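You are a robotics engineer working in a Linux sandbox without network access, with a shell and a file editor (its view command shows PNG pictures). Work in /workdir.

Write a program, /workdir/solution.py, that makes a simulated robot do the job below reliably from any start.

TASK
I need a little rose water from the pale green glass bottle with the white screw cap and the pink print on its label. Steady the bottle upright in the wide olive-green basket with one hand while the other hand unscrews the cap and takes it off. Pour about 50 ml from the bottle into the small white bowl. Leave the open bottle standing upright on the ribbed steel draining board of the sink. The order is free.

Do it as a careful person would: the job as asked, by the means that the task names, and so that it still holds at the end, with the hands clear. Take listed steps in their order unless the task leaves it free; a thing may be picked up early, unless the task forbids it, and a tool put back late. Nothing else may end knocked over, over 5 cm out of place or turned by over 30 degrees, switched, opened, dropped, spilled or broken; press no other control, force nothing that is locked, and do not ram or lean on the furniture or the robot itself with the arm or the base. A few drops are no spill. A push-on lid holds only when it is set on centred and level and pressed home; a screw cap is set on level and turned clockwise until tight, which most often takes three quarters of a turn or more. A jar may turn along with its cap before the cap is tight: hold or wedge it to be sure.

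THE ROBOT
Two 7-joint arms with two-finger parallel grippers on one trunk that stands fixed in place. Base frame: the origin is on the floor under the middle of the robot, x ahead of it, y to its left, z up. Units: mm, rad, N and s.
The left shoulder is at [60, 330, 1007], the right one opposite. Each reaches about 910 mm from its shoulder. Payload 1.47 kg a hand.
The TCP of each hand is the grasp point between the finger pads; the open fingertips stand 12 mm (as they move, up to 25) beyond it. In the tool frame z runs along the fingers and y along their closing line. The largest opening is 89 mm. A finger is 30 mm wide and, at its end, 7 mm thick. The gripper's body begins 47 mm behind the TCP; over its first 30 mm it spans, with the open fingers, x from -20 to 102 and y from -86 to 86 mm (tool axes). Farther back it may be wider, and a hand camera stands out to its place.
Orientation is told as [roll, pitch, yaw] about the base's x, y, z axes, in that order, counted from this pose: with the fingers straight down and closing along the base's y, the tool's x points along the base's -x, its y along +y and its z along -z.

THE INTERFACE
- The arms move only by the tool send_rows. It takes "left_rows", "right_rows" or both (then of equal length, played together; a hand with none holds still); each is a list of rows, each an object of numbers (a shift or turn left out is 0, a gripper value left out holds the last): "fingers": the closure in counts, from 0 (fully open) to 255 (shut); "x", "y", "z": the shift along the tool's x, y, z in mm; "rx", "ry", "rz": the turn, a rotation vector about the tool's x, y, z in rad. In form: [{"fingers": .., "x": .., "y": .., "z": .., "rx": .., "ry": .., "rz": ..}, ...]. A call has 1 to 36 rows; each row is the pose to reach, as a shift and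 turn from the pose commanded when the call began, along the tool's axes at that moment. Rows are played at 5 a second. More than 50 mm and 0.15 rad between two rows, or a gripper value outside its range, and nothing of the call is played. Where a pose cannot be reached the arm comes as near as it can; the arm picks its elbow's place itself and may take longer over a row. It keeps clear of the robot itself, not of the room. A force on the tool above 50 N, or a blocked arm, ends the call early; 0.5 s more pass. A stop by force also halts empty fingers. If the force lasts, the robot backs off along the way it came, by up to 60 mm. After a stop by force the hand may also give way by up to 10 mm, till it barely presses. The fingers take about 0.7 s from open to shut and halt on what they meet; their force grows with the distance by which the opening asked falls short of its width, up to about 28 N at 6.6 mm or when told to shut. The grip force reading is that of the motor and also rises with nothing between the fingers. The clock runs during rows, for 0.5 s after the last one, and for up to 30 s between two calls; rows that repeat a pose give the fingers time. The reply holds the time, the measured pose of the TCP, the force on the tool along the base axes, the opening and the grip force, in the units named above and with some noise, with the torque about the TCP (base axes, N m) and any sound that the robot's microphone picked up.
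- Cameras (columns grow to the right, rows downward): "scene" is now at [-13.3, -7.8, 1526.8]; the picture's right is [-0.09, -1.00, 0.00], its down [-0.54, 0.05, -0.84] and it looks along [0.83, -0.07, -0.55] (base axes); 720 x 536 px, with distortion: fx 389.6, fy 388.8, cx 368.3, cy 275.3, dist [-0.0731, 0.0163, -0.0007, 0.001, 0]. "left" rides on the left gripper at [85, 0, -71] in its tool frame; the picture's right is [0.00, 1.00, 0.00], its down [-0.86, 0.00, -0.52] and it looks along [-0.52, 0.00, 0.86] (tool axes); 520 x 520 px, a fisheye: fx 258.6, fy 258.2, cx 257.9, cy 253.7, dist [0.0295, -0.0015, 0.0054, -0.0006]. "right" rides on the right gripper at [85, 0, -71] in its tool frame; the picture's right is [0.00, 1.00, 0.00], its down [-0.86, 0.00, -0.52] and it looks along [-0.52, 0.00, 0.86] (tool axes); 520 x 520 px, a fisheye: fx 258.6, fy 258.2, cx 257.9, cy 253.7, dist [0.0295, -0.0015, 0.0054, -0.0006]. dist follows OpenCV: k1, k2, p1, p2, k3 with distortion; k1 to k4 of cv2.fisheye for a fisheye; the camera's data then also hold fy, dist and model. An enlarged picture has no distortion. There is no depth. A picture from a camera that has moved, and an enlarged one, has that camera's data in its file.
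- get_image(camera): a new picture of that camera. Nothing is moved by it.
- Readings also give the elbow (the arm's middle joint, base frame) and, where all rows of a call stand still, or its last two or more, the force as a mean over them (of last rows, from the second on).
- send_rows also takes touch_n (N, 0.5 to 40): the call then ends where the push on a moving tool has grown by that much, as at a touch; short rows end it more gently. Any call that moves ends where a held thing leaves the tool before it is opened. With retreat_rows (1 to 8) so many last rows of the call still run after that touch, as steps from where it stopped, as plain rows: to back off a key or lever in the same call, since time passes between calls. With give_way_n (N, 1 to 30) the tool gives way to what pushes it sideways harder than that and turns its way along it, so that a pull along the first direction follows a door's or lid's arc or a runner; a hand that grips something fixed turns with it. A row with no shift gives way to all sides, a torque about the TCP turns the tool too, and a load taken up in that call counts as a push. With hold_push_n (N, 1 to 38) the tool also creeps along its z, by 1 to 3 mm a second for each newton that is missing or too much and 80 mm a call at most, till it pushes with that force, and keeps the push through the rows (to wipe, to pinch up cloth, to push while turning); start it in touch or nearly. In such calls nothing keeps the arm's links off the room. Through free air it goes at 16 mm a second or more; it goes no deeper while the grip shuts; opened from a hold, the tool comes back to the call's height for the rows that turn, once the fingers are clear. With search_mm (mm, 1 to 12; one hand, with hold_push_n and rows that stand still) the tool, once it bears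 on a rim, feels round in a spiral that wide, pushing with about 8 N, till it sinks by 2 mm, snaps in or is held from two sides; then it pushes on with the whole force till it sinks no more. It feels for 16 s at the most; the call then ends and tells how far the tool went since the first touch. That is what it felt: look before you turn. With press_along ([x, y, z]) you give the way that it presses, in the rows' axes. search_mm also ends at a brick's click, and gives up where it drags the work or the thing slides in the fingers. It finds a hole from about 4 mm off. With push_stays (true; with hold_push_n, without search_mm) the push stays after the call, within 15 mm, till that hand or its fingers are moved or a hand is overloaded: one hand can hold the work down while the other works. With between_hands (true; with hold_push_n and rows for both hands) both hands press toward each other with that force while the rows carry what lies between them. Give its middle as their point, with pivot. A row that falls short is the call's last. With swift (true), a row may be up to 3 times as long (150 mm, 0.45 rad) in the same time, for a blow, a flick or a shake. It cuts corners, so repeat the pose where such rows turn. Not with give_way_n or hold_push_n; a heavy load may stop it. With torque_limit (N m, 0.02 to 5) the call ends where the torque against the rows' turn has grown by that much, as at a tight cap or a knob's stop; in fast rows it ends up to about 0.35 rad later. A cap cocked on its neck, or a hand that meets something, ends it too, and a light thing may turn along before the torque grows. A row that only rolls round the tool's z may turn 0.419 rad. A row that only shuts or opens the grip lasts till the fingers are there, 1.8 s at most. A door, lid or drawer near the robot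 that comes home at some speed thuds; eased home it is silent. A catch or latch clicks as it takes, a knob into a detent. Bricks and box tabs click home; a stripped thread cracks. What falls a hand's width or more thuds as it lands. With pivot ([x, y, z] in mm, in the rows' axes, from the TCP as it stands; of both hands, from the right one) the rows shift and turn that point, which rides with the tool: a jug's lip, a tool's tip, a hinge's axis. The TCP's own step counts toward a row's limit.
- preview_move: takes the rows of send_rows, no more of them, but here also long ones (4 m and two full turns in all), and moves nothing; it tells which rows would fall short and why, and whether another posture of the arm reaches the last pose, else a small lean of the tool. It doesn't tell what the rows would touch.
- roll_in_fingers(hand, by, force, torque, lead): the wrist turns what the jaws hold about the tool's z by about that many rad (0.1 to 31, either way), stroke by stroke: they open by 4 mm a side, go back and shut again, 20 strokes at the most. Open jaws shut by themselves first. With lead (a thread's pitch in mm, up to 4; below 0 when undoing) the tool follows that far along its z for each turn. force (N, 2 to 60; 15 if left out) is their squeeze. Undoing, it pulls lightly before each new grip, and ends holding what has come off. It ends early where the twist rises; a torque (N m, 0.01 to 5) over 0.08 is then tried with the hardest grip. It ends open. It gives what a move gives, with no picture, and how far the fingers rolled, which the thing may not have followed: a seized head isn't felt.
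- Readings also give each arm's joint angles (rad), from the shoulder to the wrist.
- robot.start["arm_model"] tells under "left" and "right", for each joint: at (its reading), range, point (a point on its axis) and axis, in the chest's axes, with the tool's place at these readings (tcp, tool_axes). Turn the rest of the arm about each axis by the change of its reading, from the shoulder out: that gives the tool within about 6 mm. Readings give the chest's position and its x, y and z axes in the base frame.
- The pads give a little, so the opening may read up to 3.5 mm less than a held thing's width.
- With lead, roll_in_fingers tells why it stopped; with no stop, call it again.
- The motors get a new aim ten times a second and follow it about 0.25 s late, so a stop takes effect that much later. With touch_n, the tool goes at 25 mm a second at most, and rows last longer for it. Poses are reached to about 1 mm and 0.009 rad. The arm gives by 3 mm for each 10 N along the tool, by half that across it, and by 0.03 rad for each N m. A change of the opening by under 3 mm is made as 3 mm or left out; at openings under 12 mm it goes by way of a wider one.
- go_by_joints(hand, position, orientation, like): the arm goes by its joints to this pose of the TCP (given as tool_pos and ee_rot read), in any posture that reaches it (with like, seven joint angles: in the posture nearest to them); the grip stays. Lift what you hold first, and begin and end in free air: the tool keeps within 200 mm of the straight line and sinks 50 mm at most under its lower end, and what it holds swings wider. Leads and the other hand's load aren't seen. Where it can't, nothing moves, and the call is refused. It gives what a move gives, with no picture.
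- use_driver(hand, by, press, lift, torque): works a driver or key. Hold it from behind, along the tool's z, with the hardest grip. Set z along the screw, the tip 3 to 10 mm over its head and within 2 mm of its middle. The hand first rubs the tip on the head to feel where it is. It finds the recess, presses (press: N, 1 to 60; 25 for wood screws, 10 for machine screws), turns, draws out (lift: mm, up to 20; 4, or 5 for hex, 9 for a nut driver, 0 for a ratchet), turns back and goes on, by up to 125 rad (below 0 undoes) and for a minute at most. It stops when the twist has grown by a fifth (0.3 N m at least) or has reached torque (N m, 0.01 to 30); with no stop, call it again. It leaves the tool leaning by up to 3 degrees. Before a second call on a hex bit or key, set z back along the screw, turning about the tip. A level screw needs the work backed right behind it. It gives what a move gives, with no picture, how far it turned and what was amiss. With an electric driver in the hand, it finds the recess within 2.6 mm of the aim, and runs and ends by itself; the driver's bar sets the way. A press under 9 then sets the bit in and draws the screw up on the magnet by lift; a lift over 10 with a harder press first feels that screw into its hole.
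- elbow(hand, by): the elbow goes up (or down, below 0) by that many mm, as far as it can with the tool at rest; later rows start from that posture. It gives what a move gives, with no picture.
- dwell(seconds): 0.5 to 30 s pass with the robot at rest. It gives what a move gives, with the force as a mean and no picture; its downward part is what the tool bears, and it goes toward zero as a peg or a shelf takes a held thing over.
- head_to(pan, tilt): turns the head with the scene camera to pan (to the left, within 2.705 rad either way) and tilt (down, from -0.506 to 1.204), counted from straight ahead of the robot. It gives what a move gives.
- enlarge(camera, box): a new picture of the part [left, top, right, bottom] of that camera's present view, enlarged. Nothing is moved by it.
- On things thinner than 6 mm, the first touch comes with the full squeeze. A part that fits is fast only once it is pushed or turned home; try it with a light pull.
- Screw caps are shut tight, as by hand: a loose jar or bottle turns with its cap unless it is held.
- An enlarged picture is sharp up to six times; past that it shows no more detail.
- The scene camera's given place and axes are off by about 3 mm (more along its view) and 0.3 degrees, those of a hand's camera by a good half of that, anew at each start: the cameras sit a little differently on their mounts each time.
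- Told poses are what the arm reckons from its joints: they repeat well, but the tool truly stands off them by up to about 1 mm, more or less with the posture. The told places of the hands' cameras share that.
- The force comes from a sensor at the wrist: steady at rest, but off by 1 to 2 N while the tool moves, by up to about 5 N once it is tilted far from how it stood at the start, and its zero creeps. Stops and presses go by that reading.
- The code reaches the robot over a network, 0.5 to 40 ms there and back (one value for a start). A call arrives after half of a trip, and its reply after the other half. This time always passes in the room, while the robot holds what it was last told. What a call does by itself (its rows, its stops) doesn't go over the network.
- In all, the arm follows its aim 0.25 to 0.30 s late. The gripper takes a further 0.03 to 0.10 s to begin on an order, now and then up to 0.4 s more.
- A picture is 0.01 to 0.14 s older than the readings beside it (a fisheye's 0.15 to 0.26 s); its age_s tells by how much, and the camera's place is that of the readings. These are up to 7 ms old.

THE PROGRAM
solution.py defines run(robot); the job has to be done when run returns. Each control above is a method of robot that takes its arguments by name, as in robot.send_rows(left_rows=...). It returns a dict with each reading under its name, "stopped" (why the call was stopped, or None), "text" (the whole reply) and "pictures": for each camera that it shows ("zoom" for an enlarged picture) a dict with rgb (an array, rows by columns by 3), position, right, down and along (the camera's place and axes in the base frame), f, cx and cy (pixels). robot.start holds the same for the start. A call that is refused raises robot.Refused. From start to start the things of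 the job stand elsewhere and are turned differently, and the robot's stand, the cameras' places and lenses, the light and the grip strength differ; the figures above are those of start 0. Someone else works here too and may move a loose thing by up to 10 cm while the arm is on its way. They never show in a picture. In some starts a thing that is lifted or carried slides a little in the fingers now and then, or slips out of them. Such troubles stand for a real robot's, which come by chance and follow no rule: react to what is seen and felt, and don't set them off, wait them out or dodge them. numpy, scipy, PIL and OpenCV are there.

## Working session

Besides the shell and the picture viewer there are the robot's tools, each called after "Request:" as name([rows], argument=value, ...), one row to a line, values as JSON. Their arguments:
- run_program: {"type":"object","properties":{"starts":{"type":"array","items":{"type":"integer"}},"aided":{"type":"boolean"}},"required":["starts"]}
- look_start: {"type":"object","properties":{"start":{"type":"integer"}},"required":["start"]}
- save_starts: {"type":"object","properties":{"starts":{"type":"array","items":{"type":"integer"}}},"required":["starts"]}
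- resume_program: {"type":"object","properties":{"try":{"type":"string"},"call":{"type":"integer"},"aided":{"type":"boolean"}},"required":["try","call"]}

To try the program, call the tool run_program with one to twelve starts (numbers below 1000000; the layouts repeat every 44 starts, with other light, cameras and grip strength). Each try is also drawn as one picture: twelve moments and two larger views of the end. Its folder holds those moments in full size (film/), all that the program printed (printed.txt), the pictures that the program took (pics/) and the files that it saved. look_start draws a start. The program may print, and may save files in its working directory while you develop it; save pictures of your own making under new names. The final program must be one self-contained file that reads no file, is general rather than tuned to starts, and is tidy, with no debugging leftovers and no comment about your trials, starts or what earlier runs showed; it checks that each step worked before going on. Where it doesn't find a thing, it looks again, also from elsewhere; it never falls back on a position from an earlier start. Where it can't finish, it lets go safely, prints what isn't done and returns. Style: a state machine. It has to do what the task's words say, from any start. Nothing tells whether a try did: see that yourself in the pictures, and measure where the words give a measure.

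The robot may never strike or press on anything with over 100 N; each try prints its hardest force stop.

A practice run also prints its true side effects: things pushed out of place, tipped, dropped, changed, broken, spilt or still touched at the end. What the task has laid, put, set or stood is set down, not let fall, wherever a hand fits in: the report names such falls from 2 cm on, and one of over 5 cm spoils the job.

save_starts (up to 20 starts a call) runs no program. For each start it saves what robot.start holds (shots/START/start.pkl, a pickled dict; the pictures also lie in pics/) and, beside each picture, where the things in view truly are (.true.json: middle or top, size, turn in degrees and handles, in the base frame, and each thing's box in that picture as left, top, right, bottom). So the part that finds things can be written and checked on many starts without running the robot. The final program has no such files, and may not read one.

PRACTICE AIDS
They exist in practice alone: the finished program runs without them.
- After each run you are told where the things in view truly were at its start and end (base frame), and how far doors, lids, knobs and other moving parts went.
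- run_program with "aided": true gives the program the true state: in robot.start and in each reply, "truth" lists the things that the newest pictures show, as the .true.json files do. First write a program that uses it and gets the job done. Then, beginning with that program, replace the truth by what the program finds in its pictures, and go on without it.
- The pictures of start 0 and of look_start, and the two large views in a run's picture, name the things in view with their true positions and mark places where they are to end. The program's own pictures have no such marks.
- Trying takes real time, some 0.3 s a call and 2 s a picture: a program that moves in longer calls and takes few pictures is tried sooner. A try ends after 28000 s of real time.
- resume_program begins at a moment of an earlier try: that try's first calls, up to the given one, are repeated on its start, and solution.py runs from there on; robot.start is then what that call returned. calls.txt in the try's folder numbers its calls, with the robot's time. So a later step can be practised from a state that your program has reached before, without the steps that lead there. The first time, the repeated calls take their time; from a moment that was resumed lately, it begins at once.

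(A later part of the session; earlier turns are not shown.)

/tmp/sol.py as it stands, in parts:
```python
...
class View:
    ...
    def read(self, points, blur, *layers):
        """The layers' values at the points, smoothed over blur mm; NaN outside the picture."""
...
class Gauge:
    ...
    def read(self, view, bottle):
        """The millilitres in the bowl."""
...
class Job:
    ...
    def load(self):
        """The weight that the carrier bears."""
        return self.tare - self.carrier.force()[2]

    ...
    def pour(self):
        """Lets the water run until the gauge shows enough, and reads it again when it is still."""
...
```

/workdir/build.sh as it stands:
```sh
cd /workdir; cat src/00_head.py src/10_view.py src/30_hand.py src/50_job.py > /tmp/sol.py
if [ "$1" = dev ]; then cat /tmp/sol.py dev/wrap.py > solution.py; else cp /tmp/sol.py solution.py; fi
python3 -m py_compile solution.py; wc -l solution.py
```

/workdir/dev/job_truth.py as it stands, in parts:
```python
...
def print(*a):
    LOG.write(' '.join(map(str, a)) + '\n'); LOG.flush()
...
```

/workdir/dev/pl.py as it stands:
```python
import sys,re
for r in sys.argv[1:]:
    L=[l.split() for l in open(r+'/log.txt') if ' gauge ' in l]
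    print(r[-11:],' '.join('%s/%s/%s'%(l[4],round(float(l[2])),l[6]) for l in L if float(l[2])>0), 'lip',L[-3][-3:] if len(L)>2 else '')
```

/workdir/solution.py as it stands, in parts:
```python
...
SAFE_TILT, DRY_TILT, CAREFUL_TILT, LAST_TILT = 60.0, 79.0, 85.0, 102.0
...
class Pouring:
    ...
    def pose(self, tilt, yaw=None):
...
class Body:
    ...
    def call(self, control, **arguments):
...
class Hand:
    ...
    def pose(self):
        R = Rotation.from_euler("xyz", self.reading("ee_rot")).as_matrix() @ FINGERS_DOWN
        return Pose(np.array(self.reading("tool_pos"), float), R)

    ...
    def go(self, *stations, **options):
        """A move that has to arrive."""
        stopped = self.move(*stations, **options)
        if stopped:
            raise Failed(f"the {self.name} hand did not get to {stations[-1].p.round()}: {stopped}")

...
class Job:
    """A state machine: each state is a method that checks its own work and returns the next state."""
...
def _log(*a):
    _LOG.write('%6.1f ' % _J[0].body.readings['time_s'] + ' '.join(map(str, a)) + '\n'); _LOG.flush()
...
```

```bash
cd /workdir && cat dev/wrap.py; python3 dev/pl.py runs/022_* | cut -c1-260
```

```text
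# ---- development logging ----
import pickle as _pk, traceback as _tb
_LOG = open('log.txt', 'w'); _T = {}; _H = []; _J = [None]; _N = [0]; _LAST = [None]
def _log(*a):
    _LOG.write('%6.1f ' % _J[0].body.readings['time_s'] + ' '.join(map(str, a)) + '\n'); _LOG.flush()
def _r(v, n=0): return np.round(np.asarray(v, float), n).tolist()
_NAMES = dict(bottle='bottle of rose water', bowl='white bowl', basket='herb basket')
_call = Body.call
def _logged(self, control, **k):
    o = _call(self, control, **k); J = _J[0]; _N[0] += 1
    for t in o.get('truth', []): _T[t['name']] = t
    _H.append(dict(control=control, t=self.readings['time_s'], tag=J.state.value, truth={t['name']: (t['centre'], t.get('tilt'), t.get('yaw')) for t in o.get('truth', []) if t['name'] in ('bottle of rose water', 'lid', 'white bowl', 'herb basket')}, r={k: v for k, v in o.items() if k not in ('pictures', 'truth', 'text')}))
    if o.get('stopped') and 'as much as was asked' not in o['stopped']: _log('   STOP call', _N[0], o['stopped'][:100])
    if control in ('get_image', 'enlarge'):
        pic = list(o['pictures'].values())[0]; _LAST[0] = '%03d_%s_%s%s' % (_N[0], J.state.value, k['camera'], '_z' * (control == 'enlarge'))
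        _PICS.append((_LAST[0], dict(pic, ncall=_N[0], truth={t['name']: t for t in o.get('truth', [])}, allt=dict(_T), left=tuple(J.left.pose), rightp=tuple(J.right.pose), t=self.readings['time_s'], held=J.held and tuple(J.held), carrier=J.carrier.name)))
    return o
_PICS = []
Body.call = _logged
_search = search
def search(match, centre, reach, step):
    best, q = _search(match, centre, reach, step)
    if hasattr(match, 'func'):
        n = match.func.__name__[:-6]; t = _T.get(_NAMES[n])
        _log('   find', n, _LAST[0], _r(best[:2]), 'q %.2f' % q, 'err', t and _r(best[:2] - t['centre'][:2]))
    return best, q
_fit = fit_held
def fit_held(view, pose, held):
    b, q = _fit(view, pose, held); t = _T.get(_NAMES['bottle']); bb = b.in_base(pose)
    _log('   held', _LAST[0], 'grip at %.1f' % (-b.foot @ b.axis), 'tilt %.1f' % bb.tilt, 'q %.2f' % q, 'foot z %.0f' % bb.foot[2], 'err', t and (_r(bb.at(124) - t['centre']), t['tilt']), 'load %.1f' % _J[0].load())
    return b, q
fit_held.__name__ = 'fit_held'
_read = Gauge.read
def _gread(self, view, bottle):
    v = _read(self, view, bottle); _log('   gauge %.1f' % v, 'tilt %.1f' % bottle.tilt, 'load %.2f' % _J[0].load(), _LAST[0], 'lip', _r(bottle.at(LIP_HEIGHT) - _J[0].places[BOWL])); return v
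Gauge.read = _gread
_grip = Hand.grip
def _lgrip(self, fingers):
    f = self.force(); _grip(self, fingers); _log('   grip', self.name, fingers, 'w', self.reading('grip_width'), 'F', _r(f, 1), _r(self.force(), 1), _r(self.pose.p, 1))
Hand.grip = _lgrip
_feel = Hand.feel
def _lfeel(self, pose, *a, **k):
    f = self.force(); r = _feel(self, pose, *a, **k); _log('   feel', self.name, r, 'left to go', _r(pose.p - self.pose.p, 1), 'F', _r(f, 1), _r(self.force(), 1)); return r
Hand.feel = _lfeel
_play = Hand.play
def _lplay(self, poses, *a, **k):
    r = _play(self, poses, *a, **k); e = self.pose.p - poses[-1].p
    if not r and np.linalg.norm(e) > 5: _log('   off', self.name, _r(e), '%.3f' % np.linalg.norm(rotvec(self.pose.R @ poses[-1].R.T)), _J[0].state.value)
    return r
Hand.play = _lplay
def run(robot):
    job = _J[0] = Job(robot)
    for st in State:
        if hasattr(job, st.value):
            def w(f=getattr(job, st.value), n=st.value):
                _log('STATE', n, 'call', _N[0]); return f()
            setattr(job, st.value, w)
    try: job.run()
    except Exception as e: _log(_tb.format_exc()); print('CRASH', repr(e))
    _log('END', job.state, job.poured)
    _pk.dump(_H, open('H.pkl', 'wb'))
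    for n, p in _PICS: _pk.dump(p, open(n + '.pkl', 'wb'))
022_start25 92.9/12/9.70 92.9/20/9.50 92.9/30/9.60 92.9/33/9.30 79.6/40/9.00 91.8/40/8.90 92.3/47/9.20 79.6/41/8.90 91.6/41/9.30 91.7/41/9.10 92.4/41/9.00 92.9/51/9.30 79.6/46/9.00 lip ['[-7.0,', '-6.0,', '111.0]']
022_start46 93.1/13/9.20 93.0/21/9.30 93.0/24/9.20 93.0/33/9.20 93.0/35/9.20 93.0/37/9.20 93.0/41/9.20 79.8/50/9.00 lip ['[-10.0,', '-5.0,', '108.0]']
022_start47 90.7/10/9.60 90.6/13/10.10 90.7/19/9.70 90.7/26/9.40 90.7/30/9.60 90.7/33/9.60 90.7/33/9.80 90.7/37/9.60 91.2/40/9.50 79.8/51/9.40 lip ['[-11.0,', '-1.0,', '104.0]']
022_start48 91.3/9/8.80 91.3/17/8.70 91.3/22/8.60 91.3/28/8.50 91.3/32/8.50 91.3/34/8.40 91.3/38/8.40 91.3/41/8.50 79.3/48/8.60 lip ['[-7.0,', '-6.0,', '139.0]']
022_start49 92.0/5/9.00 92.6/13/8.80 92.5/23/8.60 92.5/26/8.50 92.5/32/8.50 92.5/37/8.70 79.2/49/8.50 lip ['[-6.0,', '-6.0,', '109.0]']
022_start50 91.2/12/10.90 91.2/17/10.60 91.2/28/10.30 91.2/28/10.30 91.2/34/10.30 91.2/37/10.30 91.2/38/10.10 91.2/46/10.10 80.1/51/10.20 lip ['[-8.0,', '-4.0,', '138.0]']
022_start51 91.8/4/7.90 92.3/11/8.50 92.3/21/8.30 92.3/28/8.30 92.3/29/8.10 92.2/33/7.90 92.2/34/8.10 92.7/42/8.00 80.0/52/8.00 lip ['[-11.0,', '-2.0,', '113.0]']
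022_start53 91.9/6/9.40 92.4/17/9.30 92.4/27/9.20 92.4/34/9.10 79.4/44/9.20 91.1/52/8.90 91.5/52/8.90 79.3/46/8.70 lip ['[-7.0,', '-6.0,', '109.0]']
022_start56 90.1/4/9.70 90.6/16/9.80 90.6/24/9.70 90.6/28/9.40 90.6/32/9.60 90.6/39/9.30 80.0/46/9.10 lip ['[-9.0,', '-3.0,', '119.0]']
022_start62 91.8/6/8.70 92.3/9/8.70 92.3/23/8.80 92.3/29/8.90 92.3/31/8.70 92.3/35/8.60 92.3/38/8.90 92.3/44/8.60 79.5/53/8.70 lip ['[-8.0,', '-6.0,', '110.0]']
022_start67 91.6/2/9.20 92.2/12/8.90 92.2/15/8.90 92.2/22/8.90 92.2/28/8.90 92.2/29/8.80 92.2/35/9.00 92.2/31/8.70 92.6/38/8.70 93.2/46/8.70 79.5/57/8.40 lip ['[-10.0,', '-4.0,', '111.0]']
022_start68 90.9/6/10.90 91.1/17/10.40 91.1/25/10.20 91.1/32/10.30 91.1/37/10.20 79.7/47/10.30 lip ['[-8.0,', '-5.0,', '109.0]']
```

```bash
cd /workdir && for d in runs/022_*; do echo "$d: $(grep STATE $d/log.txt | awk '{print $3}' | tr '\n' ' ') $(tail -1 $d/log.txt)"; grep -h ' off \|STOP' $d/log.txt | cut -c1-130 | sort -k4 | head -4; done; ls runs/022_start46 | grep -v pkl
```

```text
runs/022_start25: survey grasp unscrew lay_cap lift aim tip pour tip_back to_basket release grasp lift to_board release check   209.7 END State.DONE 45.584840219839315
 120.2    off left [-0.0, -0.0, 10.0] 0.035 pour
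 124.1    off left [-0.0, -0.0, 9.0] 0.034 pour
 139.0    off left [-0.0, 0.0, 10.0] 0.032 pour
 115.3    off left [-0.0, 0.0, 9.0] 0.030 pour
runs/022_start46: survey grasp unscrew lay_cap lift aim tip pour tip_back to_basket release grasp lift to_board release check   187.9 END State.DONE 49.67032639347425
 109.3    off left [-0.0, -0.0, 5.0] 0.032 pour
 118.2    off left [-0.0, -0.0, 6.0] 0.030 pour
 110.9    off left [-0.0, -0.0, 6.0] 0.031 pour
 113.3    off left [-0.0, -0.0, 6.0] 0.031 pour
runs/022_start47: survey grasp unscrew lay_cap lift aim tip pour tip_back to_basket release grasp lift to_board release check   184.2 END State.DONE 50.717367325805085
 163.9    off left [3.0, -1.0, 4.0] 0.018 lift
runs/022_start48: survey grasp unscrew lay_cap lift aim tip pour tip_back to_basket release grasp lift to_board release check   181.5 END State.DONE 47.607087868671414
 149.3    off left [4.0, -2.0, 5.0] 0.028 release
 161.3    off left [4.0, -2.0, 6.0] 0.028 lift
runs/022_start49: survey grasp unscrew lay_cap lift aim tip pour tip_back to_basket release grasp lift release grasp lift to_board release check   198.5 END State.DONE 48.63358353903002
 163.4    STOP call 148 stopped in row 7 (right hand): the held thing left the tool; the commanded pose is now the measured 
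  98.1    off left [-0.0, 1.0, 5.0] 0.024 tip
 100.8    off left [-0.0, 1.0, 6.0] 0.023 pour
 104.0    off left [0.0, 1.0, 6.0] 0.022 pour
runs/022_start50: survey grasp unscrew lay_cap lift aim tip pour tip_back to_basket release grasp lift to_board release check   184.4 END State.DONE 50.717367325805085
 163.9    off left [4.0, -1.0, 4.0] 0.023 lift
 152.0    off left [4.0, 0.0, 4.0] 0.021 release
runs/022_start51: survey grasp unscrew lay_cap lift aim tip pour tip_back to_basket release grasp lift to_board release check   186.9 END State.DONE 51.774757229823535
 166.0    off left [3.0, -2.0, 5.0] 0.022 lift
 153.8    off left [4.0, -1.0, 4.0] 0.025 release
runs/022_start53: survey grasp unscrew lay_cap lift to_basket release grasp lift aim tip pour tip_back to_basket release grasp lift to_board release check   217.3 END State.DONE 45.584840219839315
 133.3    off left [-0.0, 1.0, 5.0] 0.030 pour
 143.9    off left [-0.0, 1.0, 5.0] 0.032 pour
 141.5    off left [-0.0, 1.0, 5.0] 0.035 pour
 135.8    off left [-0.0, 1.0, 6.0] 0.031 pour
runs/022_start56: survey grasp unscrew lay_cap lift aim tip pour tip_back to_basket release grasp lift to_board release check   177.2 END State.DONE 45.584840219839315
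 123.2    off left [3.0, -1.0, 4.0] 0.030 tip_back
 145.3    off left [4.0, -2.0, 5.0] 0.026 release
 157.4    off left [4.0, -2.0, 6.0] 0.027 lift
runs/022_start62: survey grasp unscrew lay_cap lift aim tip pour tip_back to_basket release grasp lift to_board release check   186.9 END State.DONE 52.842546999330565
 103.6    off left [-0.0, 1.0, 6.0] 0.024 pour
 109.5    off left [-0.0, 1.0, 6.0] 0.028 pour
 112.6    off left [-0.0, 1.0, 7.0] 0.027 pour
 100.0    off left [-0.0, 1.0, 7.0] 0.027 tip
runs/022_start67: survey grasp unscrew lay_cap lift aim tip pour tip_back to_basket release grasp lift to_board release check   185.1 END State.DONE 57.21872260826437
 111.2    off left [-1.0, 1.0, 8.0] 0.034 pour
 107.3    off left [-1.0, 1.0, 8.0] 0.035 pour
 114.2    off left [-1.0, 1.0, 8.0] 0.035 pour
 122.7    off left [-1.0, 1.0, 9.0] 0.035 pour
runs/022_start68: survey grasp unscrew lay_cap lift aim tip pour tip_back to_basket release grasp lift to_board release check   193.9 END State.DONE 46.590788488597454
 123.9    off left [-1.0, 2.0, 6.0] 0.023 pour
 127.2    off left [-1.0, 2.0, 6.0] 0.023 pour
 128.0    off left [-1.0, 2.0, 6.0] 0.023 pour
 128.8    off left [-1.0, 2.0, 6.0] 0.023 pour
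calls.txt
film
film.png
log.txt
pics
printed.txt
solution.py
```

```bash
cd /workdir && cat runs/022_start46/printed.txt; ls runs/022_start46/film; tail -5 runs/022_start46/calls.txt; cat dev/mock2.py | head -80
```

```text
The cap is off.
The bowl holds about 50 ml.
The bottle stands on the draining board.
00_0s.png
01_10s.png
02_17s.png
03_35s.png
04_53s.png
05_67s.png
06_88s.png
07_100s.png
08_118s.png
09_142s.png
10_158s.png
11_188s.png
167 183.8 s enlarge
168 185.7 s send_rows
169 187.9 s send_rows
170 188.2 s get_image
171 188.2 s enlarge
import sys; sys.path.insert(0,'dev')
import mock; from mock import *
L=np.load('dev/layouts.npy')
def once(state,f,nth=1,cond=lambda m:True):
    seen=[0]
    def t(m):
        if m.job.state.value==state and m.job.visits[m.job.state]>=nth and not seen[0] and cond(m): seen[0]=1; f(m)
    return t
def slide(d,lean=0):
    def f(m):
        fo,a=m.inhand; c=fo+112*a; a=S.turn([0,np.radians(lean),0])@a; m.inhand=Bottle(c-(112+d)*a,a); m.b=m.inhand.in_base(m.pose[m.by])
    return f
def slip(m):
    h=m.by; m.by=None; m.w[h]=0; m.b=Bottle(S.at_height(m.b.foot,m.floor(m.b.foot)),UP)
def mv(what,d):
    def f(m):
        if what=='b': m.b=Bottle(m.b.foot+d,UP)
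        if what=='W': m.W=m.W+d
        if what=='C': m.C=m.C+d; m.b=Bottle(m.b.foot+d,UP) if m.by is None else m.b
    return f
up=lambda m:m.b.foot[2]>1000
cases={'slideL':lambda:once('lift',slide(42),1,up),'slideR':lambda:once('lift',slide(42),2,up),'slipL':lambda:once('lift',slip,1),'slipR':lambda:once('lift',slip,2),
 'slide aim':lambda:once('aim',slide(25)),'lean aim':lambda:once('aim',slide(9,-10)),'lean2 aim':lambda:once('aim',slide(9,10)),'lean tip':lambda:once('tip',slide(10,9)),'slide board':lambda:once('to_board',slide(30)),'slide basket':lambda:once('to_basket',slide(30,-9)),
 'bottle moved':lambda:once('grasp',mv('b',np.array([60,-70,0]))),'bottle moved late':lambda:once('grasp',mv('b',np.array([-60,50,0])),1,lambda m:m.pose['left'].p[2]<1060),
 'bottle moved R':lambda:once('grasp',mv('b',np.array([60,70,0])),2),
 'basket moved':lambda:once('grasp',mv('C',np.array([60,-70,0]))),'bowl moved':lambda:once('unscrew',mv('W',np.array([70,70,0]))),'bowl moved late':lambda:once('tip',mv('W',np.array([-60,70,0]))),
 'basket moved late':lambda:once('pour',mv('C',np.array([60,-70,0]))),'slip board':lambda:once('to_board',slip),'slip tip':lambda:once('tip',slip)}
for n,c in cases.items():
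    if len(sys.argv)>1 and not any(a in n for a in sys.argv[1:]): continue
    print('==',n)
    for i in (0,19,25,28):
        m=mock.play(L[i,1:3],L[i,3:5],c(),trace=i==0)
        bad={k:v for k,v in m.mins.items() if k in('overrim','overbowl','hands','bottler','bottlel','topl','topr') and v[0]<1}
        if bad: print('    BAD',bad)
```

```bash
cd /workdir && cat > /tmp/wt.py <<'E'
import pickle,glob,numpy as np
D=[]
for d in sorted(glob.glob('runs/02[0-2]_*')):
    try: H=pickle.load(open(d+'/H.pkl','rb'))
    except Exception: continue
    last=open(d+'/log.txt').read().strip().split('\n')[-1].split()
    if last[-1]=='None': continue
    g=float(last[-1])
    # readings near the dry tilt before and after
    tip=[h for h in H if h['tag']=='tip']; pour=[h for h in H if h['tag']=='pour']
    if not pour: continue
    b=[h['r']['left_contact_force'][2] for h in tip[-6:]+pour[:3] if 'left_contact_force' in h['r']]
    a=[h['r']['left_contact_force'][2] for h in pour[-3:] if 'left_contact_force' in h['r']]
    D.append((g,np.mean(a)-np.mean(b)))
    print(d,'%.0f'%g,'%.2f'%D[-1][1],len(b),len(a))
D=np.array(D);print(D.mean(0),D.std(0)/np.sqrt(len(D)), 'ml by weight',D[:,1].mean()/9.81*1000)
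E
python3 /tmp/wt.py | tail -40; python3 -m pyflakes /tmp/sol.py 2>&1 | head; python3 - <<'E'
import re,ast
s=open('/tmp/sol.py').read()
t=ast.parse(s)
names=set()
for n in ast.walk(t):
    if isinstance(n,ast.Name) and isinstance(n.ctx,ast.Store): names.add(n.id)
    if isinstance(n,(ast.FunctionDef,ast.ClassDef)): names.add(n.name)
    if isinstance(n,ast.alias): names.add(n.asname or n.name)
    if isinstance(n,ast.Attribute) and isinstance(n.ctx,ast.Store): names.add(n.attr)
print([n for n in names if len(re.findall(r'\b'+n+r'\b',s))<2])
print(max(len(l) for l in s.split('\n')), sum(len(l)>120 for l in s.split('\n')))
E
```

```text
runs/020_start1 48 0.30 2 2
runs/020_start10 48 0.50 2 2
runs/020_start11 55 0.20 2 2
runs/020_start13 45 0.50 2 2
runs/020_start14 47 0.40 2 2
runs/020_start15 50 0.55 2 2
runs/020_start16 51 0.40 2 2
runs/020_start17 46 0.45 2 2
runs/020_start19 46 0.45 2 2
runs/020_start28 43 0.10 2 2
runs/021_start44 47 0.35 2 2
runs/021_start64 46 0.10 2 2
runs/021_start65 47 0.25 2 2
runs/021_start66 51 0.25 2 2
runs/021_start70 51 0.55 2 2
runs/021_start73 52 0.70 2 2
runs/021_start74 49 0.40 2 2
runs/021_start75 57 0.60 2 2
runs/021_start8 53 0.45 2 2
runs/022_start25 46 0.55 2 2
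runs/022_start46 50 0.50 2 2
runs/022_start47 51 0.60 2 2
runs/022_start48 48 0.60 2 2
runs/022_start49 49 0.60 2 2
runs/022_start50 51 0.40 2 2
runs/022_start51 52 0.55 2 2
runs/022_start53 46 0.40 2 2
runs/022_start56 46 0.75 2 2
runs/022_start62 53 0.00 2 2
runs/022_start67 57 0.60 2 2
runs/022_start68 47 0.30 2 2
[48.99317469  0.43064516] [0.63794926 0.03157976] ml by weight 43.89858932623061
python3.13: No module named pyflakes
[]
127 5
```

```bash
cd /workdir && ls -lt dev | head -70; ls runs | sed 's/_.*//' | sort | uniq -c | tr '\n' ' '; f=$(ls shots/0/pics/*true.json | head -1); python3 -c "
import json,sys
d=json.load(open('$f'))
for t in (d if isinstance(d,list) else d.get('things',d)): print(t)
" | cut -c1-400
```

```text
total 212
-rw-r--r-- 1 agent agent  1288 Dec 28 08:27 hf.py
-rw-r--r-- 1 agent agent  3770 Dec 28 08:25 wrap.py
-rw-r--r-- 1 agent agent   238 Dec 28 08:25 pl.py
-rw-r--r-- 1 agent agent   570 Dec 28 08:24 hq.py
-rw-r--r-- 1 agent agent  2211 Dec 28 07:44 mock2.py
-rw-r--r-- 1 agent agent 11548 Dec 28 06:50 mock.py
-rw-r--r-- 1 agent agent   216 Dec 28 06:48 t14.py
-rw-r--r-- 1 agent agent   651 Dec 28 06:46 t13.py
-rw-r--r-- 1 agent agent  2627 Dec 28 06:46 t9.py
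-rw-r--r-- 1 agent agent  1344 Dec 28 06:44 t12.py
-rw-r--r-- 1 agent agent   695 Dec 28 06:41 t11.py
-rw-r--r-- 1 agent agent  1548 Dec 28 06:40 t1.py
-rw-r--r-- 1 agent agent   739 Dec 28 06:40 t10.py
-rw-r--r-- 1 agent agent  1114 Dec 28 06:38 t8.py
-rw-r--r-- 1 agent agent  1408 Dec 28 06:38 layouts.npy
-rw-r--r-- 1 agent agent  2578 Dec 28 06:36 t7.py
-rw-r--r-- 1 agent agent  1084 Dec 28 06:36 t6.py
-rw-r--r-- 1 agent agent   568 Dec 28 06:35 t5.py
-rw-r--r-- 1 agent agent   723 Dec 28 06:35 t4.py
-rw-r--r-- 1 agent agent  1554 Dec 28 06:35 t3.py
-rw-r--r-- 1 agent agent  1255 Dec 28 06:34 t2.py
-rw-r--r-- 1 agent agent   796 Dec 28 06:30 v.py
-rw-r--r-- 1 agent agent   761 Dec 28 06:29 u2.py
-rw-r--r-- 1 agent agent  1152 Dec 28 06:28 u1.py
-rw-r--r-- 1 agent agent   749 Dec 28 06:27 hist.py
-rw-r--r-- 1 agent agent 10462 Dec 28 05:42 job_truth.py
-rw-r--r-- 1 agent agent   988 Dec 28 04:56 e9.py
-rw-r--r-- 1 agent agent  1160 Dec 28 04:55 k8.py
-rw-r--r-- 1 agent agent  2639 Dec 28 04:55 k7.py
-rw-r--r-- 1 agent agent  1545 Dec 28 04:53 k6.py
-rw-r--r-- 1 agent agent  3159 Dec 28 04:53 k5.py
-rw-r--r-- 1 agent agent   887 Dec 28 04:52 k4.py
-rw-r--r-- 1 agent agent   386 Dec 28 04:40 e8.py
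-rw-r--r-- 1 agent agent  1815 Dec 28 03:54 k3.py
-rw-r--r-- 1 agent agent   412 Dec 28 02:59 e7.py
-rw-r--r-- 1 agent agent  1164 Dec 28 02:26 e6.py
-rw-r--r-- 1 agent agent  1637 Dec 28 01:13 e5.py
-rw-r--r-- 1 agent agent  1681 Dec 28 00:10 e4.py
-rw-r--r-- 1 agent agent  9157 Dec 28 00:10 lib.py
-rw-r--r-- 1 agent agent  1961 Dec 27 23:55 e2.py
-rw-r--r-- 1 agent agent   936 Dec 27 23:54 m2.py
-rw-r--r-- 1 agent agent  1044 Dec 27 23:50 e3.py
-rw-r--r-- 1 agent agent   471 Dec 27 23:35 k2.py
-rw-r--r-- 1 agent agent  2330 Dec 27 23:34 m1.py
-rw-r--r-- 1 agent agent   682 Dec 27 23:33 mont.py
-rw-r--r-- 1 agent agent  1263 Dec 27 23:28 e1.py
-rw-r--r-- 1 agent agent   535 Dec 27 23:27 k1.py
      1 002       1 004       1 005       1 006       1 007       1 008       1 009       1 010       1 011       1 012       1 013       1 014       1 015       1 016       3 017       3 018      12 019      12 020      12 021      12 022 {'name': 'bottle of rose water', 'centre': [760.0, -60.0, 1018.0], 'size': [68.0, 68.0, 248.0], 'yaw': -90.0, 'tilt': 0, 'foot_top_z': [894.0, 1142.0], 'box': [157, 323, 206, 408]}
{'name': 'white bowl', 'centre': [727.0, 260.0, 920.0], 'size': [110.0, 95.0, 61.0], 'yaw': 134.0, 'tilt': 0, 'foot_top_z': [890.0, 951.0], 'box': [284, 316, 328, 353]}
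{'name': 'draining board', 'top': [740.0, -200.0, 890.0], 'size': [400.0, 200.0], 'yaw': -90.0}
{'name': 'lid', 'centre': [760.0, -60.0, 1137.0], 'size': [32.0, 32.0, 16.0], 'yaw': -90.0, 'tilt': 0, 'foot_top_z': [1129.0, 1145.0], 'box': [162, 401, 180, 415]}
```

```bash
cd /workdir && for f in e6 e7 e8 e9 k8; do echo "## $f"; cat dev/$f.py; done; for r in 010 011 012 013 014; do echo "## $r"; head -c 900 runs/${r}_*/printed.txt; done
```

```text
## e6
def run(robot):
    b = Bot(robot)
    W = np.array([727, 260, 951.])
    R0 = side(-35, 14); lip = R0.T @ (np.array([761, -60, 1142]) - [759.0, -58.6, 1007.4])
    def pour(th, z=1005, psi=0, phi=-55):
        d = np.array([np.cos(np.radians(phi)), np.sin(np.radians(phi)), 0])
        R = turn(np.radians(th) * np.cross(Z, d)) @ side(psi, 14)
        return np.array([W[0], W[1], z]) - 10 * d - R @ lip, R
    def fz(sec=0.5):
        o = b.do('dwell', seconds=sec); return o['left_mean force'][2]
    rp = b.shot('right', 'r0')
    f0 = None
    for th in (80, 84, 88, 90, 92, 93, 94, 95, 96, 97, 98, 99, 100, 102, 104, 106):
        b.move('left', *pour(th))
        f = [fz() for i in range(8)]
        if f0 is None: f0 = f[0]
        b.shot('right', 'z%d' % th, box_at(rp, W + [0, 0, 20], 90)); t = truth(b, 'bottle')
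        print(th, b.last['time_s'], f, b.last['left_wrist_torque'], b.last['left_tool_pos'], t and (t['centre'], t['tilt'], t['yaw']))
        if f[-1] - f0 > 1.0: break
    b.move('left', *pour(75)); print([fz() for i in range(3)])
    b.shot('right', 'zend', box_at(rp, W + [0, 0, 20], 90)); print(truth(b, 'bottle'), truth(b, 'white'))
## e7
def run(robot):
    b = Bot(robot)
    rp = b.shot('right', 'r0'); print(b.last['time_s'], truth(b, 'bottle')); rep(b, 'left'); b.shot('left', 'l0')
    R0 = side(-35, 14); a = b.pose('left')[1] @ R0.T @ Z; print('hand tilt', np.degrees(np.arccos(a[2])))
    b.shot('right', 'z0', box_at(rp, [680, 320, 990], 130))
    b.do('dwell', seconds=3); b.shot('right', 'r1'); print(b.last['time_s'], truth(b, 'bottle'))
## e8
import pickle
def run(robot):
    seen={}
    for i,(pan,tilt) in enumerate([(-0.9,0.6),(-1.6,0.6),(-2.5,0.6),(0.9,0.6),(1.7,0.6),(2.6,0.6)]):
        o=robot.head_to(pan=pan,tilt=tilt)
        o=robot.get_image(camera='scene')
        pickle.dump(o['pictures']['scene'],open('h%d.pkl'%i,'wb'))
        for t in o.get('truth',[]): seen[t['name']]=t
    for t in seen.values(): print(t)
## e9

def run(robot):
    body = Body(robot); L, Rt = Hand(body, 'left'), Hand(body, 'right')
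    def rep(h, t): print(t, body.readings['time_s'], h.name[0], h.pose.p, 'q', np.round(h.reading('joint angles'), 2).tolist(), 'elbow', h.reading('elbow'))
    for k in range(2):
        for h,p,like in ((L,Pose(np.array([600,420,1130.]),from_side(-10,14)),[-1.6,0.55,1.8,2.5,0.2,-0.45,-0.7]),(Rt,Pose(np.array([600,-380,1130.]),from_side(-10,20)),[1.65,1.1,-2.0,2.35,2.1,0.75,-1.25])):
            try: h.swing_to(p,like)
            except robot.Refused as e: print('refused',e)
            rep(h,'ready'); print([l for l in body.readings['text'].split('\n') if not l.startswith(('left_','right_'))])
    o=robot.preview_move(left_rows=[{'z':100},{'z':200},{'z':600}]); print({k:v for k,v in o.items() if k!='pictures'})
    o=robot.preview_move(left_rows=[{'z':100},{'z':200}]); print({k:v for k,v in o.items() if k!='pictures'})
    body.call('head_to', pan=0.0, tilt=0.58); body.view('scene')
## k8
import sys; sys.path.insert(0,'dev')
from k5 import *
C=np.array([760,-60,894.])
a=Arm(MODEL,'left'); R=from_side(yaw_of(C-SHOULDER['left'])-8,14); g=Pose(C+112*UP-3*R[:,2],R)
like=[-0.7,0.5,1.35,2.2,0.2,-0.5,-0.65]
for rp in (Pose(np.array([600,380,1130.]),from_side(-20,14)),Pose(np.array([560,330,1100.]),from_side(-30,14)),Pose(np.array([600,420,1100.]),from_side(0,14))):
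    r=run(a,like,dense([shifted(g,150,60),rp])); print(r['Q'][-1],r['sv'],r['W'][-1],fk(a,r['Q'][-1])[2][3])
    q,ok,P,J=solve(a,np.array(like),rp,60); print('  direct',q,ok,P[3])
a=Arm(MODEL,'right'); like=[1.6,1.0,-1.9,1.8,1.8,1.0,-0.9]
R=from_side(21,30); g=Pose(C+255*UP,R)
for rp in (Pose(np.array([600,-380,1130.]),from_side(-10,14)),Pose(np.array([620,-420,1080.]),from_side(-15,14)),Pose(np.array([600,-350,1100.]),from_side(0,25))):
    r=run(a,like,dense([shifted(g,120,20),rp])); print(r['Q'][-1],r['sv'],r['W'][-1],fk(a,r['Q'][-1])[2][3])
    q,ok,P,J=solve(a,np.array(like),rp,60); print('  direct',q,ok,P[3])
    q0=np.array([1.293, -0.393, -0.522, 1.499, -0.209, 1.979, -2.424])
    print('  path',[fk(a,q0+t*(q-q0))[0].round().tolist() for t in np.linspace(0,1,7)])
## 010
115.1 {'name': 'bottle of rose water', 'centre': [651.0, 372.0, 962.0], 'size': [68.0, 68.0, 248.0], 'yaw': -32.0, 'tilt': 68, 'foot_top_z': [879.0, 1046.0]}
116.2 {'name': 'bottle of rose water', 'centre': [645.0, 376.0, 982.0], 'size': [68.0, 68.0, 248.0], 'yaw': -17.0, 'tilt': 78, 'foot_top_z': [918.0, 1046.0]} [-0.25, -0.06, 0.06]
136.7 {'name': 'bottle of rose water', 'centre': [645.0, 376.0, 982.0], 'size': [68.0, 68.0, 248.0], 'yaw': -17.0, 'tilt': 78, 'foot_top_z': [917.0, 1046.0]} [-0.29, -0.06, 0.01]
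157.3 {'name': 'bottle of rose water', 'centre': [645.0, 376.0, 982.0], 'size': [68.0, 68.0, 248.0], 'yaw': -17.0, 'tilt': 78, 'foot_top_z': [917.0, 1046.0]} [-0.29, -0.07, 0.01]
177.8 {'name': 'bottle of rose water', 'centre': [645.0, 376.0, 982.0], 'size': [68.0, 68.0, 248.0], 'yaw': -17.0, 'tilt': 78, 'foot_top_z': [917.0, 1046.0]} [-0.28, -0.06, 0.02]
198.3 {'name': 'bottle of ## 011
80 125.1 [-8.46, -8.46, -8.47, -8.46, -8.47, -8.48, -8.46, -8.48] [-0.3, -0.03, 0.02] [643.0, 376.3, 984.0] ([645.0, 376.0, 983.0], 78, -17.0)
84 134.8 [-8.58, -8.59, -8.59, -8.59, -8.58, -8.57, -8.57, -8.57] [-0.28, -0.03, 0.02] [643.3, 377.4, 992.3] ([645.0, 377.0, 992.0], 82, -6.0)
88 143.7 [-8.51, -8.53, -8.52, -8.51, -8.49, -8.47, -8.47, -8.47] [-0.31, -0.02, -0.01] [642.8, 377.9, 1001.2] ([644.0, 378.0, 1000.0], 86, 10.0)
90 152.7 [-8.35, -8.38, -8.38, -8.39, -8.38, -8.37, -8.38, -8.4] [-0.3, 0.0, 0.0] [642.7, 377.3, 1006.5] ([644.0, 377.0, 1006.0], 88, 19.0)
92 161.8 [-8.47, -8.48, -8.47, -8.47, -8.47, -8.48, -8.48, -8.49] [-0.27, -0.03, 0.02] [642.5, 377.8, 1010.7] ([644.0, 378.0, 1010.0], 90, 32.0)
93 170.7 [-8.42, -8.35, -8.34, -8.33, -8.3, -8.3, -8.3, -8.28] [-0.26, -0.01, 0.02] [642.8, 377.6, 1013.3] ([644.0, 378.0, 1012.0], 91, 38.0)
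94 179.6 [-8.36, -8.31, -8.26, -8.25, -8.## 012
447.7 {'name': 'bottle of rose water', 'centre': [644.0, 378.0, 993.0], 'size': [68.0, 68.0, 248.0], 'yaw': -13.0, 'tilt': 80, 'foot_top_z': [933.0, 1054.0]}
 447.7 l [643.5, 376.8, 994.0] F [0.5, 0.3, -8.5] [0.6, 0.24, -8.5] T [-0.33, 0.0, 0.02] w 65.2 22.8 q [0.14, 0.52, 0.23, 1.63, 1.86, -1.03, -2.86] 
hand tilt 85.03369969047435
451.4 {'name': 'bottle of rose water', 'centre': [644.0, 378.0, 993.0], 'size': [68.0, 68.0, 248.0], 'yaw': -13.0, 'tilt': 80, 'foot_top_z': [933.0, 1054.0]}
## 013
ready 3.0 r [ 450.  -400.4 1220.1] F [-0.2, 0.5, 0.7] w 88.9 0.2 q [0.3, -1.0, -0.5, 2.6, -0.0, 0.5, -0.5]
ready 5.6 l [ 469.8  399.7 1139.8] F [0.1, 0.1, 0.0] w 88.9 0.0 q [0.3, -0.9, -0.5, 2.7, 1.2, 0.2, -1.6]
Traceback (most recent call last):
  File "solution.py", line 317, in run
    sc = view('scene', 'a0'); b = tb(); C = b.foot.copy(); top = 890
  File "solution.py", line 309, in view
    def view(cam, t): tag[0] = t; return body.view(cam)
                                         ~~~~~~~~~^^^^^
  File "solution.py", line 203, in view
    return View(self.call("get_image", camera=camera)["pictures"][camera])
                ~~~~~~~~~^^^^^^^^^^^^^^^^^^^^^^^^^^^^
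ready 3.0 r [ 449.8 -400.5 1219.8] F [-0.3, 0.4, 0.6] w 88.9 0.2 q [0.3, -1.0, -0.5, 2.6, -0.0, 0.5, -0.4]
ready 5.7 l [ 469.4  399.7 1140.1] F [0.1, 0.3, -0.1] w 88.9 0.0 q [0.3, -0.9, -0.5, 2.7, 1.2, 0.2, -1.6]
   text ["left joints allow a turn about the tool's z of: [0.873, -6.283]"]
b 150 [810. -60. 894.]
   text ["left joints allow a turn about the tool's z of: [2.269, -6.283]"]
b 75 [810. -60. 894.]
   text ["left joints allow a turn about the tool's z of: [2.269, -6.283]"]
   text ["left joints allow a turn about the tool's z of: [2.269, -6.283]"]
gripped 19.1 l [ 807.5  -58.8 1007.3] F [0.3, 0.1, -0.1] w 67.3 28.0 q [0.6, 0.9, -0.2, 1.0, 2.3, 0.2, -2.1]
half 35 19.798876354524932
   text ["right joints allow a turn about the tool's z of: [4.189, -2.618]"]
   text ["right joints allow a turn about the tool's z of: [1.745, -2.618]"]
cap [810.0, -60.0, 1138.0]
   text ["right joint
```

```bash
cd /workdir && cat > dev/weigh.py <<'E'

_pour = Job.pour
def _weigh(job, tag):
    fs = []
    for i in range(4):
        job.left.go(job.pouring.pose(DRY_TILT + 3), step=20); job.left.go(job.pouring.pose(DRY_TILT), step=20)
        fs.append(job.body.call('dwell', seconds=1.0)['left_mean force'][2])
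    _log('   weigh', tag, fs)
def _wpour(job):
    _weigh(job, 'before'); r = _pour(job); _weigh(job, 'after'); return r
Job.pour = _wpour
E
sh build.sh dev && cat dev/weigh.py >> solution.py && python3 -m py_compile solution.py
```

```text
981 solution.py
```

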